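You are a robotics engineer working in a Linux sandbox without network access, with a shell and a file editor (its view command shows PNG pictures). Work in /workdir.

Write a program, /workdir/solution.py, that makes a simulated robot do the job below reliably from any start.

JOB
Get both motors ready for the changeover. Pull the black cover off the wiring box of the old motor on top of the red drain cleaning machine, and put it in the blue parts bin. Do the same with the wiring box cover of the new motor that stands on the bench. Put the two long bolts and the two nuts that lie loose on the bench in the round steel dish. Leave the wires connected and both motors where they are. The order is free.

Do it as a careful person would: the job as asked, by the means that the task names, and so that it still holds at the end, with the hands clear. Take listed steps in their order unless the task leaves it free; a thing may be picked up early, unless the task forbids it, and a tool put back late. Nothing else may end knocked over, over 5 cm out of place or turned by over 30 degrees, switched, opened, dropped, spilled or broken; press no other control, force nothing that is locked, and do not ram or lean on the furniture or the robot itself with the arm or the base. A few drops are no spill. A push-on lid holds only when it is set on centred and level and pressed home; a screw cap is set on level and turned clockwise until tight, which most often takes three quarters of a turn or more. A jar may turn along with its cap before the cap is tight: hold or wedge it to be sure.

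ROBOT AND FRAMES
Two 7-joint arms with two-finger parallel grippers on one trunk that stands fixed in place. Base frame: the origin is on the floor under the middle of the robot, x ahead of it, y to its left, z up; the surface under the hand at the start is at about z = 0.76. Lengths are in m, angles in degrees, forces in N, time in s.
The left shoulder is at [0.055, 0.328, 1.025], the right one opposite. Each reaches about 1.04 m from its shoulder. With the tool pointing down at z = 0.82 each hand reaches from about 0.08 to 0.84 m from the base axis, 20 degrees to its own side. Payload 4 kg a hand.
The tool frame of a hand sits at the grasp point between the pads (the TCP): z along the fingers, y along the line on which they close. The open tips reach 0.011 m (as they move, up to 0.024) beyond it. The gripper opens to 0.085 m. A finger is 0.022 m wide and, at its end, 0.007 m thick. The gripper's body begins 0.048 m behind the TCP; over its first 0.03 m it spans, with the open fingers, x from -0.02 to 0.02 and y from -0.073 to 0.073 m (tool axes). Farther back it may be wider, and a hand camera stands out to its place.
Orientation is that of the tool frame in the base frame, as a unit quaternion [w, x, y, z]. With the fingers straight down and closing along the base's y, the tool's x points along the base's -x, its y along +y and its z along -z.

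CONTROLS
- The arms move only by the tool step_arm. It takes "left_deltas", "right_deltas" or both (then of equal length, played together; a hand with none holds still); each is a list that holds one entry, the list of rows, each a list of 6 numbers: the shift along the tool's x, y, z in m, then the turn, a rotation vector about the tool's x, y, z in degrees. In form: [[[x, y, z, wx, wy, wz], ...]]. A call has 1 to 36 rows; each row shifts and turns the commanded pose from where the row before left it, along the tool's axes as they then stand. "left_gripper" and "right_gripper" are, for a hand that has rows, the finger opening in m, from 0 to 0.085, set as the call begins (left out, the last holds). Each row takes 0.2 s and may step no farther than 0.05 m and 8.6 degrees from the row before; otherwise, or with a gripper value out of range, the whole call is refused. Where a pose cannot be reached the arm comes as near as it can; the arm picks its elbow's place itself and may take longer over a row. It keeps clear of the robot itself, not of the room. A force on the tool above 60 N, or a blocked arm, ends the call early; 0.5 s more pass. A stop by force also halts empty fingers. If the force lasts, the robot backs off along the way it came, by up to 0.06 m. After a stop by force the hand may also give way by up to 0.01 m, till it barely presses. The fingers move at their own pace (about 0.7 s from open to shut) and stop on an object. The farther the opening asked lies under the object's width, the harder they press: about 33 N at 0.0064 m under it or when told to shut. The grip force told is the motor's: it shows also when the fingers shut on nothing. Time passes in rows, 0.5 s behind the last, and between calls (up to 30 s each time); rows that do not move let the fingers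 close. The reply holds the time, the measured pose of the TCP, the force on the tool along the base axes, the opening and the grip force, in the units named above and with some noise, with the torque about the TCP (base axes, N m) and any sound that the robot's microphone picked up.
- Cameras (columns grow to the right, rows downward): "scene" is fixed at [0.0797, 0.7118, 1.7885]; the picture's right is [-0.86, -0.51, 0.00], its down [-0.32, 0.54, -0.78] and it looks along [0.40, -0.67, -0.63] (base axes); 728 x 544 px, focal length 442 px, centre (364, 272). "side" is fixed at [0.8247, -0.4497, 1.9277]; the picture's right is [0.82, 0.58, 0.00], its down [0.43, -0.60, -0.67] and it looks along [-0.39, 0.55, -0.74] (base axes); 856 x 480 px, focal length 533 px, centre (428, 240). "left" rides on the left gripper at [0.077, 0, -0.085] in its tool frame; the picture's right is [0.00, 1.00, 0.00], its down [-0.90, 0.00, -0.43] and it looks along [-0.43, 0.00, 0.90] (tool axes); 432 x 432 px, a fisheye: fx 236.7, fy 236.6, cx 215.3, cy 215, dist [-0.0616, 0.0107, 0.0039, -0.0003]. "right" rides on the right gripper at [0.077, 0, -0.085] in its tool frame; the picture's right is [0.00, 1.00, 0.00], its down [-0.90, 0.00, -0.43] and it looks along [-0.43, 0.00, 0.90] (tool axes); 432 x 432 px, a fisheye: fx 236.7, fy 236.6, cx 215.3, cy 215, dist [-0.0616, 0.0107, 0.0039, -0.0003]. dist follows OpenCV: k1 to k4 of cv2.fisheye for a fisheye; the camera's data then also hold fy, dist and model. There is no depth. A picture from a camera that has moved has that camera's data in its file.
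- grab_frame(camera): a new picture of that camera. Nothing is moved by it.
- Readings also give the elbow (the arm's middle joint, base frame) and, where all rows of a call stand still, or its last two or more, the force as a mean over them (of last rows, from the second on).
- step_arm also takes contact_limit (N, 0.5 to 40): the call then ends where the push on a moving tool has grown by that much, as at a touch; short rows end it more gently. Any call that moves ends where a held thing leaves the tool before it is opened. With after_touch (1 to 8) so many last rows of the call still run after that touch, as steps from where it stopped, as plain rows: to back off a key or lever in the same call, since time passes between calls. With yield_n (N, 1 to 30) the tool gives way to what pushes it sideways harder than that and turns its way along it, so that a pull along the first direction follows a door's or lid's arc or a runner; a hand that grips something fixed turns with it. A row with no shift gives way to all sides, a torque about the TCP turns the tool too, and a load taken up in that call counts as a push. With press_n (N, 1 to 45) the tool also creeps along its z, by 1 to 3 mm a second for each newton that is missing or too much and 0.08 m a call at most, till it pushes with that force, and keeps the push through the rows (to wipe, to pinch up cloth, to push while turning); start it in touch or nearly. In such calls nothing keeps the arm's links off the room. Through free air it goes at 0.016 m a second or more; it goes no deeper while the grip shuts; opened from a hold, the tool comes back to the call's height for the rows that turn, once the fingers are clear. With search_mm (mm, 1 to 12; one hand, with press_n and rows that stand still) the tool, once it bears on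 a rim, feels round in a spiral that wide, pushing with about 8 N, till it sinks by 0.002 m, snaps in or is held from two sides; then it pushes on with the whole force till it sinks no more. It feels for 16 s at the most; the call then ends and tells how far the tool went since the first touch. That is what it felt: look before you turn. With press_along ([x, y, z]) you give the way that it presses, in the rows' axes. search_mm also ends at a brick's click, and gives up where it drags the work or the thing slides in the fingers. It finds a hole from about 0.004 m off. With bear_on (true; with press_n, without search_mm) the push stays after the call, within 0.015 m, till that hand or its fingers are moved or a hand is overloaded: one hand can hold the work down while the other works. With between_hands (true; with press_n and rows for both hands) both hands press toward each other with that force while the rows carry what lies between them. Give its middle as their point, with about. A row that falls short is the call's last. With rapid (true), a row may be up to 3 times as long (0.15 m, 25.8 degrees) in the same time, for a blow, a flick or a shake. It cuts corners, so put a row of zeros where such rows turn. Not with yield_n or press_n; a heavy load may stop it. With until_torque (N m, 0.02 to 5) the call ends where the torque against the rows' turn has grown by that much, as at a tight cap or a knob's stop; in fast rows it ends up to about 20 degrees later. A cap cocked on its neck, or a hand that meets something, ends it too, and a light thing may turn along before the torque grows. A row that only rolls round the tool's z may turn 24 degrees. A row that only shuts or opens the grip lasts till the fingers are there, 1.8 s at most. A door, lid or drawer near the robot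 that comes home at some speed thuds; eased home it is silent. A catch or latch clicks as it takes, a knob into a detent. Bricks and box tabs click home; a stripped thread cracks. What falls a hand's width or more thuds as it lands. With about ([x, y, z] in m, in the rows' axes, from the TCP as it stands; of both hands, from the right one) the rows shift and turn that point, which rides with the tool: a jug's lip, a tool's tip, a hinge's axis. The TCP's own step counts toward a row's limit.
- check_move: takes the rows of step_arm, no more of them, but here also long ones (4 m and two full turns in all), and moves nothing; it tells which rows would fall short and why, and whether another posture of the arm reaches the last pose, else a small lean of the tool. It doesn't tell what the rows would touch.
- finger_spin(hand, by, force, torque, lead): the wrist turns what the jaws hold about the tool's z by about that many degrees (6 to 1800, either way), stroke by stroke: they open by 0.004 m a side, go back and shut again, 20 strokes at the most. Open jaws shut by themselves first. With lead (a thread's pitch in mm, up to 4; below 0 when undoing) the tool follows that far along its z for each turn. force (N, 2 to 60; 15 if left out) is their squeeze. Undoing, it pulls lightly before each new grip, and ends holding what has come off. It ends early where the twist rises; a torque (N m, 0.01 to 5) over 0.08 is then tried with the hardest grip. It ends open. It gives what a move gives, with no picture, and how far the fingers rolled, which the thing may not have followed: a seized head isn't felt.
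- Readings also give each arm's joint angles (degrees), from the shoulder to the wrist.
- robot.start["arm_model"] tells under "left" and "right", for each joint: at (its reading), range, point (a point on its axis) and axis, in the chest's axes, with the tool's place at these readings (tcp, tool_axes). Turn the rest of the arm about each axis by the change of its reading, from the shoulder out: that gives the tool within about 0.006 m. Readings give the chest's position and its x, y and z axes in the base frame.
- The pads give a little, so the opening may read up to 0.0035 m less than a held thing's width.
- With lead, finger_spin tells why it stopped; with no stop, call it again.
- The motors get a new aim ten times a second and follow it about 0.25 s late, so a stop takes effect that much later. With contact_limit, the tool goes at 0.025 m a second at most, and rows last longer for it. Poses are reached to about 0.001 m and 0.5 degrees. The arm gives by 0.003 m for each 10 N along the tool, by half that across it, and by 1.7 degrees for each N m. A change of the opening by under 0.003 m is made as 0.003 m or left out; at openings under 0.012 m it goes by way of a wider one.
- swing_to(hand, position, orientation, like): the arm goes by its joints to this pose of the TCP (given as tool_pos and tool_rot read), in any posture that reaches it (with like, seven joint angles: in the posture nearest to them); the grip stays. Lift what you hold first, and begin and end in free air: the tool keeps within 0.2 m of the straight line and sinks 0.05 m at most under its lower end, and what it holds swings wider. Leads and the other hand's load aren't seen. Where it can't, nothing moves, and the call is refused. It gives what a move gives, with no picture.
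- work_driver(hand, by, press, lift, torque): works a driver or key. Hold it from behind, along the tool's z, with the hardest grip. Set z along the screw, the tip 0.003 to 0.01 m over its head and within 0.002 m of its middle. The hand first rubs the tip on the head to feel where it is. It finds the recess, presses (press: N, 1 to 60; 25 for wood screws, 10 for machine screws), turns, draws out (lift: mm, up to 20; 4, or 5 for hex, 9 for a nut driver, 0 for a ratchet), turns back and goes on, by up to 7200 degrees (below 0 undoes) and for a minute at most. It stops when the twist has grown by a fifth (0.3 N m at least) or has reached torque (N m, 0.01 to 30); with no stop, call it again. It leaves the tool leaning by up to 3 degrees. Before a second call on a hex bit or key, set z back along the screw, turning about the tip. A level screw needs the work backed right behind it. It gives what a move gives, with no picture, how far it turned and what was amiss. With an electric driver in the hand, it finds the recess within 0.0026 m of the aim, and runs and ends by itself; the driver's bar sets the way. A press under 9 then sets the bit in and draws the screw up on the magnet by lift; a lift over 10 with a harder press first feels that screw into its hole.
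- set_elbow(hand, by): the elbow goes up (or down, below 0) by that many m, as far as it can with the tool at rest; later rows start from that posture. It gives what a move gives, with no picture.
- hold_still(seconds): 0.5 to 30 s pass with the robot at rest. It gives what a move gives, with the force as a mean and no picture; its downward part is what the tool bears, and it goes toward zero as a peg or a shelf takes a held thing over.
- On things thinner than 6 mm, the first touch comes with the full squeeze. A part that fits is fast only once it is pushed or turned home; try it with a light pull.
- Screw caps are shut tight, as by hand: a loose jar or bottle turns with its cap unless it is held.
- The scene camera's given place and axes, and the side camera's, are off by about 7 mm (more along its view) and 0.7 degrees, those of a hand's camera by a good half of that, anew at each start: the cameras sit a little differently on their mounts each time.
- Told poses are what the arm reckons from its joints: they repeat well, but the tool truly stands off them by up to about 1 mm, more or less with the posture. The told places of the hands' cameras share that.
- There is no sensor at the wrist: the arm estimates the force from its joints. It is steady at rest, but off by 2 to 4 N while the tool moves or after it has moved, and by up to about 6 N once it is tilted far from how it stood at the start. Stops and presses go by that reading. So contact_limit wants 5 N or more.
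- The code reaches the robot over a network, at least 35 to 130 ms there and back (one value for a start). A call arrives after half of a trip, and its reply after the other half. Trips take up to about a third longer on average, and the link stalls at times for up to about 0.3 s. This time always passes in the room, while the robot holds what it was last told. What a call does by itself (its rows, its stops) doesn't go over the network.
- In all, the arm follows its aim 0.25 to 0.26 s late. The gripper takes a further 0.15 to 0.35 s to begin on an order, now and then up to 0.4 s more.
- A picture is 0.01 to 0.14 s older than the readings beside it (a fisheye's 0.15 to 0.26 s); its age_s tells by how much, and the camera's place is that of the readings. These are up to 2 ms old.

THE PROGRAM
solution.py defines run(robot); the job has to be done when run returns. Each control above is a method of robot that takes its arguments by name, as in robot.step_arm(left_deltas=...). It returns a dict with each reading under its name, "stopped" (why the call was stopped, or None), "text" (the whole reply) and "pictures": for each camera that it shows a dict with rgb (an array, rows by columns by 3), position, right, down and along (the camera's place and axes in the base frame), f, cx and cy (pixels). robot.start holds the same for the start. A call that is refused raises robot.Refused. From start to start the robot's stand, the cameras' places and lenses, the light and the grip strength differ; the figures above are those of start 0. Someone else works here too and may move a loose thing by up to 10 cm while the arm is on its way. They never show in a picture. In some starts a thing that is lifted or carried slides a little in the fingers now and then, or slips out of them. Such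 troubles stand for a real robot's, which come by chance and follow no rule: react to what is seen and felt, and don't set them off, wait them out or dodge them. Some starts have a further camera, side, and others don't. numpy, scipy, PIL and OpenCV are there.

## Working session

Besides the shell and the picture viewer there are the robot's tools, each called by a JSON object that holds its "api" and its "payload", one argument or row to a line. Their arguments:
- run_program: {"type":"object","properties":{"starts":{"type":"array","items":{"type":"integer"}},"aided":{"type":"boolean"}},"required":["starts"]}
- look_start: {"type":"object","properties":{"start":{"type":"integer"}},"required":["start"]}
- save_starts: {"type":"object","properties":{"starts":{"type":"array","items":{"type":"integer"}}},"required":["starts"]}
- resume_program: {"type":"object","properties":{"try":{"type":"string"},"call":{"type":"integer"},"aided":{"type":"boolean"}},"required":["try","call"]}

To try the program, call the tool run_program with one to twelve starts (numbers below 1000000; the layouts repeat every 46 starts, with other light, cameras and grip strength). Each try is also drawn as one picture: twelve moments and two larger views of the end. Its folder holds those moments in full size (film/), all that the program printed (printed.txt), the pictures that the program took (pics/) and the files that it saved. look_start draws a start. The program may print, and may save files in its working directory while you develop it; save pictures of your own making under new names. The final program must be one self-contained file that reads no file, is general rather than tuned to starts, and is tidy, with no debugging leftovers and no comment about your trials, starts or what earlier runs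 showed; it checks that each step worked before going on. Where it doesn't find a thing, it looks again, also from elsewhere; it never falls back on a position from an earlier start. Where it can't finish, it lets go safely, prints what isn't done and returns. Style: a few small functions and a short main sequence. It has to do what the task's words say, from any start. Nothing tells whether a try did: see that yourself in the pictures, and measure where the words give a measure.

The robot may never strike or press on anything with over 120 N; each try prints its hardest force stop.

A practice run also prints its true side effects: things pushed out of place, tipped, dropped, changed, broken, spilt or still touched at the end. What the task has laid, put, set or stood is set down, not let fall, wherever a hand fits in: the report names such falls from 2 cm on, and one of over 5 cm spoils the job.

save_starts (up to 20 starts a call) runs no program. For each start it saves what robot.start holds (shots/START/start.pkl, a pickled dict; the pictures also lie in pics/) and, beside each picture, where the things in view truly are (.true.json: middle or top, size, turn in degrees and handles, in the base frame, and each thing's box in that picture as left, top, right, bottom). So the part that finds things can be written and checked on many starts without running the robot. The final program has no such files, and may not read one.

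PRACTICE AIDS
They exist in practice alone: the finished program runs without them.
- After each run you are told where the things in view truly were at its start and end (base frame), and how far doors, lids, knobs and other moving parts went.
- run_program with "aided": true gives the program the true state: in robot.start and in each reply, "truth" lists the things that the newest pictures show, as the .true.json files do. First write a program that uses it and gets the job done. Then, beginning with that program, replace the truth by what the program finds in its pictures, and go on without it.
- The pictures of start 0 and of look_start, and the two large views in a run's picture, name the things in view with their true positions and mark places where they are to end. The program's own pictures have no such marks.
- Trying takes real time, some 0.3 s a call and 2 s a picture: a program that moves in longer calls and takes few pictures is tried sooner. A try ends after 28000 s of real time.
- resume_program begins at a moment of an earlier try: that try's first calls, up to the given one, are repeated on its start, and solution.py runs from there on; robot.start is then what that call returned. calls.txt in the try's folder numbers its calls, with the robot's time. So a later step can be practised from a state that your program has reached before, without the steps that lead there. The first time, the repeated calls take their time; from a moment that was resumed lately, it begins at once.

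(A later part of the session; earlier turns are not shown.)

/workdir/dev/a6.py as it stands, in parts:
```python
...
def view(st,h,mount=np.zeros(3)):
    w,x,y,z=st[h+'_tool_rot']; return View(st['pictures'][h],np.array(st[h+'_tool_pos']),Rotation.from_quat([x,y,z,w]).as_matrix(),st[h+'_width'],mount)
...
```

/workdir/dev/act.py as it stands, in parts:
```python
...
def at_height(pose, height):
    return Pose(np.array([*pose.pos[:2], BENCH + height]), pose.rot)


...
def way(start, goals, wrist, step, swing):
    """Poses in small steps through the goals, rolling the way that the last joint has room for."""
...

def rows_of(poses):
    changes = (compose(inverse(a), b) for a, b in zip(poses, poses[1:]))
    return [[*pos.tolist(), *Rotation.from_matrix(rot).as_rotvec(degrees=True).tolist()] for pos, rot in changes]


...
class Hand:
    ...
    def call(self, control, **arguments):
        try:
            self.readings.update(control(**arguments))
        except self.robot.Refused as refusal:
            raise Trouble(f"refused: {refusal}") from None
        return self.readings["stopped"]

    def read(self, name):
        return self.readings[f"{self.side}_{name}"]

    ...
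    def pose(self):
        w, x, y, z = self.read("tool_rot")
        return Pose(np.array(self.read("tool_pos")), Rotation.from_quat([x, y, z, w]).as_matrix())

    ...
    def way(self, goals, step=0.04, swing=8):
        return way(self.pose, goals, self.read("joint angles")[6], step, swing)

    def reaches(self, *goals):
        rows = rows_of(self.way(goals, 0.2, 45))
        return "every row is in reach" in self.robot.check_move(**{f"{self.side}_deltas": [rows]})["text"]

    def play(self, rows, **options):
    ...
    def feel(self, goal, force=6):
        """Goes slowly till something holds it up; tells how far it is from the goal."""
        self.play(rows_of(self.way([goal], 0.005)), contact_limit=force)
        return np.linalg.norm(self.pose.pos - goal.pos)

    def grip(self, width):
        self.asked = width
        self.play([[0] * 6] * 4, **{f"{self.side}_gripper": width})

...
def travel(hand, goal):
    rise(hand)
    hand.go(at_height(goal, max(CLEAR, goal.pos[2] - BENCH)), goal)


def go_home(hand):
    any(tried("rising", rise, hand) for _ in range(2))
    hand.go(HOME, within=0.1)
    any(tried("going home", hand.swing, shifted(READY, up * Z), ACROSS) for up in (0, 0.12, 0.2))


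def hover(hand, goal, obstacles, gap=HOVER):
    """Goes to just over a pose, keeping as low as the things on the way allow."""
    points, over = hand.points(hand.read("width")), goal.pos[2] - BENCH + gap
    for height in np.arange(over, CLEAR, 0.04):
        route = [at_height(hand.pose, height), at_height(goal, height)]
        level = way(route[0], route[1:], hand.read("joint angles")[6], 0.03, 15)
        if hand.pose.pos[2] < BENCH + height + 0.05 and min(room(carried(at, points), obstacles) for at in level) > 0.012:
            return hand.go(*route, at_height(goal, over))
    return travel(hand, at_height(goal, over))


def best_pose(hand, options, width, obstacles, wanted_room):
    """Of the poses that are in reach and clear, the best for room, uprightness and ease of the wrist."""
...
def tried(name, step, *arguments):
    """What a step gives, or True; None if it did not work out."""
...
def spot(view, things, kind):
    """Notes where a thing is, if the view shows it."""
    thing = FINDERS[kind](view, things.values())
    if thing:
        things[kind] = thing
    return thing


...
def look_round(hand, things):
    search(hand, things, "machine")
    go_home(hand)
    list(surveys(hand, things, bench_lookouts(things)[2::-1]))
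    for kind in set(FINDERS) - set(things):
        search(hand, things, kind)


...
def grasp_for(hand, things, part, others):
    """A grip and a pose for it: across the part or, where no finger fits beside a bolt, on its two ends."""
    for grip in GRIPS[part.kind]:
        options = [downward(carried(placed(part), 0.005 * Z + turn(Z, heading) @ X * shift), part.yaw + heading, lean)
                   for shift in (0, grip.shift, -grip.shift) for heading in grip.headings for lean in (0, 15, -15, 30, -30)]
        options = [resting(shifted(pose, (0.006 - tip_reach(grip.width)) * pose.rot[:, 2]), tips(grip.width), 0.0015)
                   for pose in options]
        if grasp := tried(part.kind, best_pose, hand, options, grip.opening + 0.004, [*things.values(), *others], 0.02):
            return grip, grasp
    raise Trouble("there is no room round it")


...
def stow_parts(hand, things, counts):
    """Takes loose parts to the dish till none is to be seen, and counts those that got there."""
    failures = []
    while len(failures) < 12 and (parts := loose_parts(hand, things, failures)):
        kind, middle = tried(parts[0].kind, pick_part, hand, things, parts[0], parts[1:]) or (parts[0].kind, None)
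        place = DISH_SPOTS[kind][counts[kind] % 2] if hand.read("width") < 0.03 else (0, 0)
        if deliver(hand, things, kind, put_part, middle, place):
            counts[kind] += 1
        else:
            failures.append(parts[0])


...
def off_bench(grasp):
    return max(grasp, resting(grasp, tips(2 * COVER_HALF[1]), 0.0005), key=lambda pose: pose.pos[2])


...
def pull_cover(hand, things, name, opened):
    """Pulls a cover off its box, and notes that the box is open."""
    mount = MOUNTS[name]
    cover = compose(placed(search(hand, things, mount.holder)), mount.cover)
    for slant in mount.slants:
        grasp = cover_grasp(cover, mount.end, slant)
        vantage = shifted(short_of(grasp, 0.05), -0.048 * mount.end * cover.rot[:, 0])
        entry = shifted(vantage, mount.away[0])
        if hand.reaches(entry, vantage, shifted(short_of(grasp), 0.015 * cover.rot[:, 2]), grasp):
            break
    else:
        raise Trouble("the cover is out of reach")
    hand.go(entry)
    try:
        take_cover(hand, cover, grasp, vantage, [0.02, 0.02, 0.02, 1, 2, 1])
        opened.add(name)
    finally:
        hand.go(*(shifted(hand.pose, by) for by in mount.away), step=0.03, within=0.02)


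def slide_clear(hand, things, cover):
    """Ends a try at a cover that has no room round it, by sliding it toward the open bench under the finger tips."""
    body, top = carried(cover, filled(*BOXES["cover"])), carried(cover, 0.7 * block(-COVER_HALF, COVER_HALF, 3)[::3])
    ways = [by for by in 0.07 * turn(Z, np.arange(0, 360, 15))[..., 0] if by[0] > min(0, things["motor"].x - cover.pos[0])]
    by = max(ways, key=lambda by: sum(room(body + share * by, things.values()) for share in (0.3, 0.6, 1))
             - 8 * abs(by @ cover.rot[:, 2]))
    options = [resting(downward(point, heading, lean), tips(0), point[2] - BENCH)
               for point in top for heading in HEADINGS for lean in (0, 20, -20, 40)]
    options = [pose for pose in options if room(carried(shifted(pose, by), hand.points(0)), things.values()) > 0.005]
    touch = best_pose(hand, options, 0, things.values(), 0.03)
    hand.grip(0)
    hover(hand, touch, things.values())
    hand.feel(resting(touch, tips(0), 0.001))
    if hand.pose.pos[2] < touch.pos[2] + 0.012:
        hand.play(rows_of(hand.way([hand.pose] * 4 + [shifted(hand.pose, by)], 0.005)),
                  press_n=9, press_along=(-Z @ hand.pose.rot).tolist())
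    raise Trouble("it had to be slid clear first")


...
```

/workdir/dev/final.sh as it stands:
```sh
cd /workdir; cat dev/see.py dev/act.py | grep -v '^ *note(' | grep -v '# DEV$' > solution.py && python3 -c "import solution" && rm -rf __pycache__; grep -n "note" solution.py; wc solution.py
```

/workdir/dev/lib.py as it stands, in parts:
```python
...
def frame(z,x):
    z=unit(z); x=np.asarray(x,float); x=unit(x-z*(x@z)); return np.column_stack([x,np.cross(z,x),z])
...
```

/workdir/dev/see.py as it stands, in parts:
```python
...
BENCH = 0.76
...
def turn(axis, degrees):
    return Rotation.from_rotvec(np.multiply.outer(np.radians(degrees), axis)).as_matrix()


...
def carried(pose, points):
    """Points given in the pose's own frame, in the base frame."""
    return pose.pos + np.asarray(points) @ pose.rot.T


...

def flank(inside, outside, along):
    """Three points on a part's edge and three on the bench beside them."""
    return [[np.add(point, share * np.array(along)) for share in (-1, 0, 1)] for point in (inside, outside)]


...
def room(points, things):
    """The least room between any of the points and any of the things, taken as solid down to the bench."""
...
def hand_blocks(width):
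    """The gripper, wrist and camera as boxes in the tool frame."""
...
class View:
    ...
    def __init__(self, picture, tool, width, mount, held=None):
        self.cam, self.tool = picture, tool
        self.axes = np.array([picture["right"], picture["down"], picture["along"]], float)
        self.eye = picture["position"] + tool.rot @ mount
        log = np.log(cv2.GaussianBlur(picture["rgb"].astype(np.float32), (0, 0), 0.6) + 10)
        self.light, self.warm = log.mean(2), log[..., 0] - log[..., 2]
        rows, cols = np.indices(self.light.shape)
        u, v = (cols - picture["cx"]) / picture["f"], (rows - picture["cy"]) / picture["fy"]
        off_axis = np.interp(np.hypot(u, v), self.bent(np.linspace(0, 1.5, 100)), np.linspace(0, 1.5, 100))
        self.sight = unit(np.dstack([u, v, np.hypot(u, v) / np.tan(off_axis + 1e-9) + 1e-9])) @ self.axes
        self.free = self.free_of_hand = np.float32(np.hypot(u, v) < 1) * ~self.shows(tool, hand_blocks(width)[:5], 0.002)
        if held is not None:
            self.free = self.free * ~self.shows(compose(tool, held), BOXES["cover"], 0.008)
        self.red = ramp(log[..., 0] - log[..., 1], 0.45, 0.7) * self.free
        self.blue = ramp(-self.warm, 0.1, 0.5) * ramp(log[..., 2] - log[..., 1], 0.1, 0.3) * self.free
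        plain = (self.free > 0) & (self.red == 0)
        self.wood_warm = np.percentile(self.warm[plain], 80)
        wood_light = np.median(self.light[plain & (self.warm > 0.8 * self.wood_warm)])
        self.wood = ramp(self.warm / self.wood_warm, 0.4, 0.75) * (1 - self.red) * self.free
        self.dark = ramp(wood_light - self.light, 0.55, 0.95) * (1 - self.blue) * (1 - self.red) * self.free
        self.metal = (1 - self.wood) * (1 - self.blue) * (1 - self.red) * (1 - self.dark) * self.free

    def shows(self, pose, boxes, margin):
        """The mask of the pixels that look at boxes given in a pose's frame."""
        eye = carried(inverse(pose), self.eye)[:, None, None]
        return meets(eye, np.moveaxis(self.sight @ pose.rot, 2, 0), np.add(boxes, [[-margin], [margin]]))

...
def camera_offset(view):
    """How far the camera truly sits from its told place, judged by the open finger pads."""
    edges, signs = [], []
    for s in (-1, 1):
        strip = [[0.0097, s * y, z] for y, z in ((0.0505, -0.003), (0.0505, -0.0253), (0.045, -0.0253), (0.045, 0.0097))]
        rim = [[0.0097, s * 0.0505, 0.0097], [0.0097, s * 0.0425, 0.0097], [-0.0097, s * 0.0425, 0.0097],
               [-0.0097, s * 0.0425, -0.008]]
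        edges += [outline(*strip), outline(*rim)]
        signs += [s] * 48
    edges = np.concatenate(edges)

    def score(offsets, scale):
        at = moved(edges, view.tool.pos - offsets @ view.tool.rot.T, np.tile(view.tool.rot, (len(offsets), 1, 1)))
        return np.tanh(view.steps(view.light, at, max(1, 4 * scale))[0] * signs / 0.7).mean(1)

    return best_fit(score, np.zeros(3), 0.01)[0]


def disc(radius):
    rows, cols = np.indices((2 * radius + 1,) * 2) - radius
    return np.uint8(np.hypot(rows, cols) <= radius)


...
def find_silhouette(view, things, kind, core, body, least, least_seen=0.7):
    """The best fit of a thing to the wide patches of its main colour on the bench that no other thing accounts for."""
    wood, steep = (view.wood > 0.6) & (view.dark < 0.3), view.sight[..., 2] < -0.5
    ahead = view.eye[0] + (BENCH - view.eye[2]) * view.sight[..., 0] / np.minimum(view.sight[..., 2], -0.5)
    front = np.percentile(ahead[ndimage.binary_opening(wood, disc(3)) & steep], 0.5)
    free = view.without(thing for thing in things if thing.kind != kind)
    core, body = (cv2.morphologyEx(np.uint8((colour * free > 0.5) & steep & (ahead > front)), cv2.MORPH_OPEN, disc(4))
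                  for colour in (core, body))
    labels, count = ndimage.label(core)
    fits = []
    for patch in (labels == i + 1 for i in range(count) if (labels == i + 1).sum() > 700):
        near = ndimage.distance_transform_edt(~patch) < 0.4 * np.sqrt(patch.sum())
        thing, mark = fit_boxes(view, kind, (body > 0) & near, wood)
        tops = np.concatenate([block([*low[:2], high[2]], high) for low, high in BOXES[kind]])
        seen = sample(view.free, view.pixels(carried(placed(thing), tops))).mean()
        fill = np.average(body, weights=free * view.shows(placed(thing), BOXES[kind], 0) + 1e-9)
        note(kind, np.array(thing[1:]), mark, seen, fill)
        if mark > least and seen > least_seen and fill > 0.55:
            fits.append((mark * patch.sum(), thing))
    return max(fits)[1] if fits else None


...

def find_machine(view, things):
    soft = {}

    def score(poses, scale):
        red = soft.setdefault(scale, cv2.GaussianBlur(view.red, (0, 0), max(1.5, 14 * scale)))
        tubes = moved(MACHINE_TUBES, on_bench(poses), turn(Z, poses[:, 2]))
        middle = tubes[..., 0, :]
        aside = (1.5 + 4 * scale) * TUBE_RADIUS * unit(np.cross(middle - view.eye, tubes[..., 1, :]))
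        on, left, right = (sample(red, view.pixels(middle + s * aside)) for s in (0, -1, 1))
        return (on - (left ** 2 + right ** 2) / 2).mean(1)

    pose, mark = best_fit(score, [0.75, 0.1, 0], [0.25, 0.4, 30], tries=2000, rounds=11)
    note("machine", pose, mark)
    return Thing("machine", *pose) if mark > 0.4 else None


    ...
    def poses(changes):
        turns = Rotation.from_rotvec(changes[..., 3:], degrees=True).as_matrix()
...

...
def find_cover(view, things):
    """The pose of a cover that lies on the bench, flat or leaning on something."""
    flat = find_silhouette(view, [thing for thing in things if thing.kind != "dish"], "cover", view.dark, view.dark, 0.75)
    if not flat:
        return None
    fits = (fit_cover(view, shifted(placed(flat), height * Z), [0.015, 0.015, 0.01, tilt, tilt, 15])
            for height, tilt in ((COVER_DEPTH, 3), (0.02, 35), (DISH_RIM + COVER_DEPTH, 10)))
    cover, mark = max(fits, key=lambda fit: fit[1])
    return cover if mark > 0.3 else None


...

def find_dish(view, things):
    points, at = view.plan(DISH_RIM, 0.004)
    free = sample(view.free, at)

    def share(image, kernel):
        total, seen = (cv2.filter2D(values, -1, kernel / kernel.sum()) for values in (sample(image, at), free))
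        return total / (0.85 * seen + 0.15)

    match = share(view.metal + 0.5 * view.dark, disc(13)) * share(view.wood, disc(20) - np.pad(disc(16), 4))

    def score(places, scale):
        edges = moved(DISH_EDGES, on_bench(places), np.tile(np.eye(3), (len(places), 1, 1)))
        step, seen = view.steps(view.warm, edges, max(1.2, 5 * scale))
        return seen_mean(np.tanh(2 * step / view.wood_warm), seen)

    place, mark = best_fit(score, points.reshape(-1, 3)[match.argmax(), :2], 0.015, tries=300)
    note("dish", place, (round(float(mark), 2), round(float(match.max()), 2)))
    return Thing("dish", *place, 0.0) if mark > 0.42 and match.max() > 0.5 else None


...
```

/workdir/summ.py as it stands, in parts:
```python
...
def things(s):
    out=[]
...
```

```bash
cd /workdir; python3 - <<'E'
def sub(s,a,b):
    assert s.count(a)==1,(a,s.count(a)); return s.replace(a,b)
s=open('dev/see.py').read()
s=sub(s,'''        self.free = self.free_of_hand = np.float32(np.hypot(u, v) < 1) * ~self.shows(tool, hand_blocks(width)[:5], 0.002)
''','''        self.free_of_hand = np.float32(np.hypot(u, v) < 1) * ~self.shows(tool, hand_blocks(width)[:5], 0.002)
        self.free = self.free_of_hand
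''')
s=sub(s,'''        strip = [[0.0097, s * y, z] for y, z in ((0.0505, -0.003), (0.0505, -0.0253), (0.045, -0.0253), (0.045, 0.0097))]
''','''        strip = [[0.0097, s * 0.0505, -0.003], [0.0097, s * 0.0505, -0.0253], [0.0097, s * 0.045, -0.0253],
                 [0.0097, s * 0.045, 0.0097]]
''')
s=sub(s,'''    flat = find_silhouette(view, [thing for thing in things if thing.kind != "dish"], "cover", view.dark, view.dark, 0.75)
''','''    tall = [thing for thing in things if thing.kind != "dish"]
    flat = find_silhouette(view, tall, "cover", view.dark, view.dark, 0.75)
''')
s=sub(s,'''    ahead = view.eye[0] + (BENCH - view.eye[2]) * view.sight[..., 0] / np.minimum(view.sight[..., 2], -0.5)
    front = np.percentile(ahead[ndimage.binary_opening(wood, disc(3)) & steep], 0.5)
''','''    bench = ndimage.binary_opening(wood, disc(3)) & steep
    ahead = view.eye[0] + (BENCH - view.eye[2]) * view.sight[..., 0] / np.minimum(view.sight[..., 2], -0.5)
    front = np.percentile(ahead[bench], 0.5) if bench.any() else np.inf
''')
open('dev/see.py','w').write(s)
s=open('dev/act.py').read()
s=sub(s,'''        if hand.pose.pos[2] < BENCH + height + 0.05 and min(room(carried(at, points), obstacles) for at in level) > 0.012:
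''','''        low = hand.pose.pos[2] < BENCH + height + 0.05
        if low and all(room(carried(at, points), obstacles) > 0.012 for at in level):
''')
s=sub(s,'''                   for shift in (0, grip.shift, -grip.shift) for heading in grip.headings for lean in (0, 15, -15, 30, -30)]
''','''                   for shift in (0, grip.shift, -grip.shift) for heading in grip.headings
                   for lean in (0, 15, -15, 30, -30)]
''')
s=sub(s,'''    ways = [by for by in 0.07 * turn(Z, np.arange(0, 360, 15))[..., 0] if by[0] > min(0, things["motor"].x - cover.pos[0])]
''','''    to_edge = min(0, things["motor"].x - cover.pos[0])
    ways = [by for by in 0.07 * turn(Z, np.arange(0, 360, 15))[..., 0] if by[0] > to_edge]
''')
s=sub(s,'''        rows = rows_of(self.way(goals, 0.2, 45))
        return "every row is in reach" in self.robot.check_move(**{f"{self.side}_deltas": [rows]})["text"]
''','''        self.call(self.robot.check_move, **{f"{self.side}_deltas": [rows_of(self.way(goals, 0.2, 45))]})
        return "every row is in reach" in self.readings["text"]
''')
s=sub(s,'''        kind, middle = tried(parts[0].kind, pick_part, hand, things, parts[0], parts[1:]) or (parts[0].kind, None)
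''','''        part, *others = parts
        kind, middle = tried(part.kind, pick_part, hand, things, part, others) or (part.kind, np.zeros(3))
''')
s=sub(s,'failures.append(parts[0])','failures.append(part)')
s=sub(s,'and notes that the box is open."""','and adds its name to those of the opened boxes."""')
s=sub(s,'"""Notes where a thing is, if the view shows it."""','"""Renews the place of a thing, if the view shows it."""')
open('dev/act.py','w').write(s)
E
sh dev/final.sh; awk 'length>120 {print FILENAME": "FNR": "length}' solution.py; sed -n '/^def rise/,$p' solution.py
```

```text
 1018  5758 46809 solution.py
def rise(hand):
    if hand.pose.pos[2] < BENCH + CLEAR - 0.01:
        hand.go(at_height(hand.pose, CLEAR), within=0.03)


def travel(hand, goal):
    rise(hand)
    hand.go(at_height(goal, max(CLEAR, goal.pos[2] - BENCH)), goal)


def go_home(hand):
    any(tried("rising", rise, hand) for _ in range(2))
    hand.go(HOME, within=0.1)
    any(tried("going home", hand.swing, shifted(READY, up * Z), ACROSS) for up in (0, 0.12, 0.2))


def hover(hand, goal, obstacles, gap=HOVER):
    """Goes to just over a pose, keeping as low as the things on the way allow."""
    points, over = hand.points(hand.read("width")), goal.pos[2] - BENCH + gap
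    for height in np.arange(over, CLEAR, 0.04):
        route = [at_height(hand.pose, height), at_height(goal, height)]
        level = way(route[0], route[1:], hand.read("joint angles")[6], 0.03, 15)
        low = hand.pose.pos[2] < BENCH + height + 0.05
        if low and all(room(carried(at, points), obstacles) > 0.012 for at in level):
            return hand.go(*route, at_height(goal, over))
    return travel(hand, at_height(goal, over))


def best_pose(hand, options, width, obstacles, wanted_room):
    """Of the poses that are in reach and clear, the best for room, uprightness and ease of the wrist."""
    points = hand.points(width)

    def cost(pose):
        cramped = max(0, wanted_room - room(carried(pose, points), obstacles))
        ease = pose.rot[0, 0] / 2 - pose.rot[1, 0] / 4 - angle_between(hand.pose.rot, pose.rot) / 400
        return 150 * cramped + 4 * np.hypot(*pose.rot[:2, 2]) - ease

    solid = [thing for thing in obstacles if thing.kind in FINDERS]
    for pose in sorted((pose for pose in options if room(carried(pose, points), solid) > 0), key=cost)[:12]:
        if hand.reaches(at_height(pose, hand.pose.pos[2] - BENCH), shifted(pose, HOVER * Z), pose):
            return pose
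    raise Trouble("the hand cannot get there")


def tried(name, step, *arguments):
    """What a step gives, or True; None if it did not work out."""
    try:
        return step(*arguments) or True
    except Trouble as trouble:
        print(f"{name}: {trouble}")
        return None


def persist(hand, name, step, *arguments):
    """Tries a step up to three times, going home in between; tells whether it worked out."""
    for attempt in range(3):
        if attempt:
            tried(name, go_home, hand)
        if tried(name, step, hand, *arguments):
            return True
    return False


def let_go(hand, things):
    """Ends with the hand open and raised; what it still holds is first set down on a clear spot."""
    if hand.holding:
        rise(hand)
        spots = [downward([x, y, BENCH + 0.02], -90) for x in (0.38, 0.44, 0.5) for y in np.arange(-0.15, 0.2, 0.05)]
        spot = best_pose(hand, spots, hand.read("width"), things.values(), 0.06)
        hover(hand, spot, things.values())
        hand.feel(at_height(spot, 0))
        hand.release()
    hand.cover = None
    if not tried("rising", rise, hand):
        go_home(hand)
    hand.grip(OPEN)


def deliver(hand, things, name, put, *arguments):
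    """Keeps at putting the held thing in its place for as long as it is held; tells whether it got there."""
    done = False
    for attempt in range(4):
        if attempt and hand.holding and not done:
            tried(name, go_home, hand)
        done = done or hand.holding and tried(name, put, hand, things, *arguments)
    tried(name, let_go, hand, things)
    return done


# ---------------------------------------------------------------- looking round

MACHINE_LOOKOUTS = [aim(pos, along, Y) for pos, along in (([0.43, 0.2, 1.17], [1, 0.2, -0.7]),
                                                          ([0.44, 0.27, 1.27], [1, 0, -0.5]),
                                                          ([0.42, 0.08, 1.2], [1, 0.1, -0.7]))]


def lookout_at(x, y):
    return downward([x, y, BENCH + 0.29], -90, 25)


def bench_lookouts(things):
    """Poses that overlook the bench in front of the machine."""
    return [lookout_at(things["machine"].x - ahead, things["machine"].y + aside) for ahead, aside in
            ((0.29, -0.02), (0.29, -0.3), (0.29, 0.17), (0.21, 0.1), (0.21, -0.14), (0.36, -0.2), (0.36, 0.06))]


def views(hand, lookouts):
    for lookout in lookouts:
        travel(hand, lookout)
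        yield hand.look()


def first(name, sightings):
    for sighting in filter(None, sightings):
        return sighting
    raise Trouble(f"no {name} is to be seen")


def apart(a, b):
    return np.hypot(a.x - b.x, a.y - b.y)


def spot(view, things, kind):
    """Renews the place of a thing, if the view shows it."""
    thing = FINDERS[kind](view, things.values())
    if thing:
        things[kind] = thing
    return thing


def search(hand, things, kind):
    """Looks for a thing from one lookout after the other, the most promising first."""
    lookouts = MACHINE_LOOKOUTS if kind == "machine" else bench_lookouts(things)
    if kind in things and kind != "machine":
        lookouts.sort(key=lambda at: np.linalg.norm(carried(at, 0.1 * X)[:2] - things[kind][1:3]))
    return first(kind, (spot(view, things, kind) for view in views(hand, lookouts)))


def surveys(hand, things, lookouts, kinds=("bin", "dish", "motor")):
    """Views from lookouts; each also renews the places of the things on the bench."""
    for view in views(hand, lookouts):
        for kind in kinds:
            spot(view, things, kind)
        yield view


def look_round(hand, things):
    search(hand, things, "machine")
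    go_home(hand)
    list(surveys(hand, things, bench_lookouts(things)[2::-1]))
    for kind in set(FINDERS) - set(things):
        search(hand, things, kind)


# ---------------------------------------------------------------- bolts and nuts

OVER_DISH = 0.039  # the height over the dish's floor at which a part is carried in
Grip = namedtuple("Grip", "opening width headings shift")
GRIPS = {"nut": [Grip(0.036, 0.013, range(0, 360, 45), 0.005)],
         "bolt": [Grip(0.036, 0.013, (0, 180), 0.012), Grip(OPEN, 0.058, (90, 270), 0.005)]}
DISH_SPOTS = {"nut": [(0.028, 0), (-0.028, 0)], "bolt": [(0, 0.022), (0, -0.022)]}


def loose_parts(hand, things, failures):
    """The parts in sight from the first lookout that shows any, leaving out those that failed three times."""
    for view in surveys(hand, things, bench_lookouts(things)):
        parts = [(sum(apart(part, failed) < 0.015 for failed in failures), part.kind == "bolt", part)
                 for part in find_parts(view, things.values())]
        if parts and min(parts)[0] < 3:
            return [part for *_, part in sorted(parts)]
    return []


def grasp_for(hand, things, part, others):
    """A grip and a pose for it: across the part or, where no finger fits beside a bolt, on its two ends."""
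    for grip in GRIPS[part.kind]:
        options = [downward(carried(placed(part), 0.005 * Z + turn(Z, heading) @ X * shift), part.yaw + heading, lean)
                   for shift in (0, grip.shift, -grip.shift) for heading in grip.headings
                   for lean in (0, 15, -15, 30, -30)]
        options = [resting(shifted(pose, (0.006 - tip_reach(grip.width)) * pose.rot[:, 2]), tips(grip.width), 0.0015)
                   for pose in options]
        if grasp := tried(part.kind, best_pose, hand, options, grip.opening + 0.004, [*things.values(), *others], 0.02):
            return grip, grasp
    raise Trouble("there is no room round it")


def pick_part(hand, things, part, others):
    """Grips a part after checking from close by where it lies now; tells what it is and where it lay."""
    for _ in range(4):
        hover(hand, grasp_for(hand, things, part, others)[1], things.values())
        view, before = hand.look(), part
        seen = sorted(find_parts(view, things.values()), key=lambda found: apart(found, before))
        alike = [found for found in seen if found.kind == part.kind and apart(found, part) < 0.04]
        part = first(part.kind, alike or (seen if is_bare(view, part) else [part]))
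        others = [other for other in others + seen if apart(other, part) > 0.025]
        if apart(before, part) < 0.012:
            break
    grip, grasp = grasp_for(hand, things, part, others)
    hand.grip(grip.opening)
    hover(hand, grasp, things.values())
    hand.go(shifted(grasp, 0.02 * Z))
    if hand.feel(grasp) > 0.003:
        raise Trouble("the fingers met something over it")
    hand.grip(0)
    if abs(hand.read("width") - grip.width) > 0.008:
        hand.release()
        raise Trouble("the fingers missed it")
    return part.kind, (np.array([part.x, part.y, BENCH + 0.005]) - hand.pose.pos) @ hand.pose.rot * [1, 0, 1]


def put_part(hand, things, middle, place):
    """Sets the held part, whose middle is given in the tool frame, down on a spot in the dish."""
    lean, fingers = np.degrees(np.arcsin(hand.pose.rot[2, 0])), tips(hand.read("width"))
    for _ in range(4):
        dish = things["dish"]
        options = [resting(downward([dish.x, dish.y, 0], heading, lean), fingers, DISH_FLOOR) for heading in HEADINGS]
        over = best_pose(hand, options, 0.03, [thing for thing in things.values() if thing != dish], 0.05)
        level = np.column_stack([unit(np.cross(over.rot[:, 1], -Z)), over.rot[:, 1]])
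        hover(hand, shifted(over, level @ [-0.025, 0]), things.values(), OVER_DISH)
        if apart(spot(hand.look(), things, "dish") or search(hand, things, "dish"), dish) < 0.012:
            break
    place = [*things["dish"][1:3], 0] + level @ place - over.rot @ middle
    goal = resting(Pose(place, over.rot), fingers, DISH_FLOOR)
    hover(hand, goal, things.values(), OVER_DISH)
    if not 0.003 < hand.feel(shifted(goal, -0.008 * Z)) < 0.029 or not hand.holding:
        raise Trouble("the dish's floor was not felt")
    hand.release()
    hand.go(shifted(goal, HOVER * Z))


def stow_parts(hand, things, counts):
    """Takes loose parts to the dish till none is to be seen, and counts those that got there."""
    failures = []
    while len(failures) < 12 and (parts := loose_parts(hand, things, failures)):
        part, *others = parts
        kind, middle = tried(part.kind, pick_part, hand, things, part, others) or (part.kind, np.zeros(3))
        place = DISH_SPOTS[kind][counts[kind] % 2] if hand.read("width") < 0.03 else (0, 0)
        if deliver(hand, things, kind, put_part, middle, place):
            counts[kind] += 1
        else:
            failures.append(part)


# ---------------------------------------------------------------- covers

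COVER_GRIP = 0.07
OFF_FACE = 0.002  # how far the TCP stays off a gripped cover's face
Mount = namedtuple("Mount", "holder cover end slants away")
MOUNTS = {"old": Mount("machine", COVER_ON_MACHINE, 1, (12, 20, 5, 28), [[-0.1, 0, 0.02]]),
          "new": Mount("motor", COVER_ON_MOTOR, -1, (38, 44, 50, 30), [[0, 0.06, 0.14], [0.16, 0.15, 0.16]])}


def off_bench(grasp):
    return max(grasp, resting(grasp, tips(2 * COVER_HALF[1]), 0.0005), key=lambda pose: pose.pos[2])


def cover_grasp(cover, end, slant, place=0.036):
    """The pads on the cover's long sides, at a place toward one end, to which the fingers slant."""
    along, out = end * cover.rot[:, 0], cover.rot[:, 2]
    return off_bench(aim(cover.pos + place * along + OFF_FACE * out, along * np.tan(np.radians(slant)) - out, along))


def short_of(grasp, gap=0.028, aside=0):
    return shifted(grasp, grasp.rot @ [0, aside, -gap])


def take_cover(hand, cover, grasp, vantage, spread):
    """Fits the cover from close by, grips it and draws it straight off; tells whether it was there at all."""
    hold, vantage = compose(inverse(cover), grasp), compose(inverse(cover), vantage)
    hold.pos[2] = OFF_FACE
    for scale in (1, 0.3):
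        hand.go(compose(cover, vantage))
        view = hand.look()
        cover, mark = fit_cover(view, cover, np.multiply(spread, scale))
        grasp = off_bench(compose(cover, hold))
    if mark < 0.2:
        raise Trouble("no cover is to be seen there")
    if not is_plain(view, cover):
        return False
    for aside in (0, 0.0025, -0.0025):
        hand.go(short_of(grasp, aside=aside))
        if hand.feel(shifted(grasp, aside * grasp.rot[:, 1])) < 0.003:
            hand.grip(COVER_GRIP)
            break
    held, drawn = compose(inverse(hand.pose), cover), shifted(hand.pose, 0.02 * cover.rot[:, 2])
    if hand.holding and hand.read("width") > 0.077 and any(hand.feel(drawn, 35) < 0.008 for _ in range(2)):
        hand.cover = held
        return True
    hand.grip(OPEN)
    hand.go(drawn)
    raise Trouble("the cover did not come off")


def pull_cover(hand, things, name, opened):
    """Pulls a cover off its box, and adds its name to those of the opened boxes."""
    mount = MOUNTS[name]
    cover = compose(placed(search(hand, things, mount.holder)), mount.cover)
    for slant in mount.slants:
        grasp = cover_grasp(cover, mount.end, slant)
        vantage = shifted(short_of(grasp, 0.05), -0.048 * mount.end * cover.rot[:, 0])
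        entry = shifted(vantage, mount.away[0])
        if hand.reaches(entry, vantage, shifted(short_of(grasp), 0.015 * cover.rot[:, 2]), grasp):
            break
    else:
        raise Trouble("the cover is out of reach")
    hand.go(entry)
    try:
        take_cover(hand, cover, grasp, vantage, [0.02, 0.02, 0.02, 1, 2, 1])
        opened.add(name)
    finally:
        hand.go(*(shifted(hand.pose, by) for by in mount.away), step=0.03, within=0.02)


def slide_clear(hand, things, cover):
    """Ends a try at a cover that has no room round it, by sliding it toward the open bench under the finger tips."""
    body, top = carried(cover, filled(*BOXES["cover"])), carried(cover, 0.7 * block(-COVER_HALF, COVER_HALF, 3)[::3])
    to_edge = min(0, things["motor"].x - cover.pos[0])
    ways = [by for by in 0.07 * turn(Z, np.arange(0, 360, 15))[..., 0] if by[0] > to_edge]
    by = max(ways, key=lambda by: sum(room(body + share * by, things.values()) for share in (0.3, 0.6, 1))
             - 8 * abs(by @ cover.rot[:, 2]))
    options = [resting(downward(point, heading, lean), tips(0), point[2] - BENCH)
               for point in top for heading in HEADINGS for lean in (0, 20, -20, 40)]
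    options = [pose for pose in options if room(carried(shifted(pose, by), hand.points(0)), things.values()) > 0.005]
    touch = best_pose(hand, options, 0, things.values(), 0.03)
    hand.grip(0)
    hover(hand, touch, things.values())
    hand.feel(resting(touch, tips(0), 0.001))
    if hand.pose.pos[2] < touch.pos[2] + 0.012:
        hand.play(rows_of(hand.way([hand.pose] * 4 + [shifted(hand.pose, by)], 0.005)),
                  press_n=9, press_along=(-Z @ hand.pose.rot).tolist())
    raise Trouble("it had to be slid clear first")


def pick_cover(hand, things):
    """Picks up a cover from where it fell."""
    lookouts = bench_lookouts(things)
    for _ in range(2):
        cover = first("cover", (find_cover(view, things.values()) for view in surveys(hand, things, lookouts, ["bin"])))
        lookouts.insert(0, lookout_at(min(cover.pos[0], things["machine"].x - 0.21), cover.pos[1] + 0.1))
    options = [cover_grasp(cover, end, slant, place)
               for place in (0.036, 0, -0.045) for end in (1, -1) for slant in (6, 18, 30, 42)]
    grasp = tried("cover", best_pose, hand, options, OPEN, things.values(), 0.01) or slide_clear(hand, things, cover)
    travel(hand, short_of(grasp, 0.06))
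    take_cover(hand, cover, grasp, short_of(grasp, 0.06), [0.01, 0.01, 0.015, 10, 10, 5])


def cover_place(hand, bin_):
    """The pose that lays the held cover as flat on the bin's floor as the walls allow."""
    points = hand.points(OPEN)
    heading = max(bin_.yaw + 90, bin_.yaw - 90, key=lambda h: turn(Z, h)[:, 0] @ hand.pose.rot[:, 0])
    options = []
    for lean in range(-10, 50, 3):
        pose = resting(downward([bin_.x, bin_.y, BENCH], heading, lean), points, BIN_FLOOR)
        pose = shifted(pose, (pose.pos - carried(pose, hand.cover.pos)) * [1, 1, 0])
        options += [shifted(pose, aside * turn(Z, heading)[:, 0]) for aside in np.arange(-0.02, 0.021, 0.002)]
    best = min(options, key=lambda pose: carried(pose, hand.cover.pos)[2]
               + 5 * max(0, 0.007 - room(carried(pose, points), [bin_])))
    return best


def put_cover(hand, things):
    """Lays the held cover in the bin and checks that it is there."""
    heading = np.copysign(90, hand.pose.rot[1, 0])
    for _ in range(4):
        before = things["bin"]
        lookout = downward([before.x, before.y - heading / 1000, BENCH + 0.22], heading, 20)
        travel(hand, lookout)
        view = hand.look()
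        if apart(spot(view, things, "bin") or tried("bin", search, hand, things, "bin") or before, before) < 0.012:
            break
    goal = cover_place(hand, things["bin"])
    hand.go(at_height(goal, 0.2), shifted(goal, 0.135 * Z))
    if hand.feel(goal) > 0.04 or not hand.holding:
        raise Trouble("the cover did not get to the bin's floor")
    face = carried(compose(hand.pose, hand.cover), block(-COVER_HALF / 2, COVER_HALF / 2, 4))
    hand.release()
    hand.go(at_height(goal, 0.2), lookout)
    view, before = hand.look(), things["bin"]
    if apart(spot(view, things, "bin") or before, before) > 0.03 or sample(view.blue, view.pixels(face)).mean() > 0.4:
        raise Trouble("the cover is not to be seen in the bin")


def stow_cover(hand, things, name):
    """Gets a cover into the bin, from its box or else from where it fell; tells whether that worked."""
    opened = set()
    for _ in range(5):
        tried(name, go_home, hand)
        if opened:
            tried(name, pick_cover, hand, things)
        else:
            tried(name, pull_cover, hand, things, name, opened)
        if deliver(hand, things, name, put_cover):
            return True
    return False


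def run(robot):
    tried("right arm", Hand(robot, "right").go, PARKED)
    hand, things, counts, covers = Hand(robot, "left"), {}, {"bolt": 0, "nut": 0}, []
    if persist(hand, "looking round", look_round, things):
        persist(hand, "parts", stow_parts, things, counts)
        covers = [name for name in MOUNTS if stow_cover(hand, things, name)]
    tried("left arm", travel, hand, HOME)
    undone = [f"{2 - count} {kind}(s)" for kind, count in counts.items() if count < 2]
    undone += [f"the {name} motor's cover" for name in MOUNTS if name not in covers]
    print("Not known to be put away: " + ", ".join(undone) if undone else "All is put away.")
```

```bash
cd /workdir; python3 - <<'E'
import re
def sub(s,a,b):
    assert s.count(a)==1,(a,s.count(a)); return s.replace(a,b)
def doc(s,head,text):
    return sub(s,head+'\n',head+'\n    """'+text+'"""\n')
s=open('dev/act.py').read()
s=re.sub(r'    note\("place".*\n    return best\n','',s)
s=sub(s,'''    best = min(options, key=lambda pose: carried''','''    return min(options, key=lambda pose: carried''')
s=sub(s,'heading = np.copysign(90, hand.pose.rot[1, 0])','side = np.copysign(1, hand.pose.rot[1, 0])')
s=sub(s,'before.y - heading / 1000, BENCH + 0.22], heading, 20)','before.y - 0.09 * side, BENCH + 0.22], 90 * side, 20)')
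s=sub(s,'''        spot = best_pose(hand, spots, hand.read("width"), things.values(), 0.06)
        hover(hand, spot, things.values())
        hand.feel(at_height(spot, 0))
''','''        clear = best_pose(hand, spots, hand.read("width"), things.values(), 0.06)
        hover(hand, clear, things.values())
        hand.feel(at_height(clear, 0))
''')
s=doc(s,'def travel(hand, goal):','Goes to a pose over the top of the things on the bench.')
s=doc(s,'def go_home(hand):','Brings the arm up and into the posture from which it reaches the whole bench.')
s=doc(s,'def look_round(hand, things):','Finds the machine, and then the bin, the dish and the new motor in front of it.')
s=doc(s,'def off_bench(grasp):','The grasp, raised if need be so that the finger tips stay off the bench.')
s=doc(s,'def rows_of(poses):','The rows of step_arm that lead through the poses.')
s=sub(s,'''Mount = namedtuple("Mount", "holder cover end slants away")
''','''# What a cover sits on and where, the end and the slants at which it is gripped, and the shifts that take it away.
Mount = namedtuple("Mount", "holder cover end slants away")
''')
open('dev/act.py','w').write(s)
s=open('dev/see.py').read()
s=doc(s,'def find_machine(view, things):',"Fits the machine's red tube frame.")
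s=doc(s,'def find_dish(view, things):',"Finds a steel disc with wood round it, and fits the dish's rim to it.")
s=doc(s,'def flank(inside, outside, along):','X') if False else s
open('dev/see.py','w').write(s)
E
sh dev/final.sh; awk 'length>120 {print FILENAME": "FNR": "length}' solution.py; grep -n -i -E "truth|start|open\(|pickle|debug|trial" solution.py; cp solution.py dev/final1.py
```

```text
 1025  5872 47418 solution.py
501:def way(start, goals, wrist, step, swing):
503:    poses = [start]
537:        self.robot, self.side, self.readings = robot, side, dict(robot.start)
```

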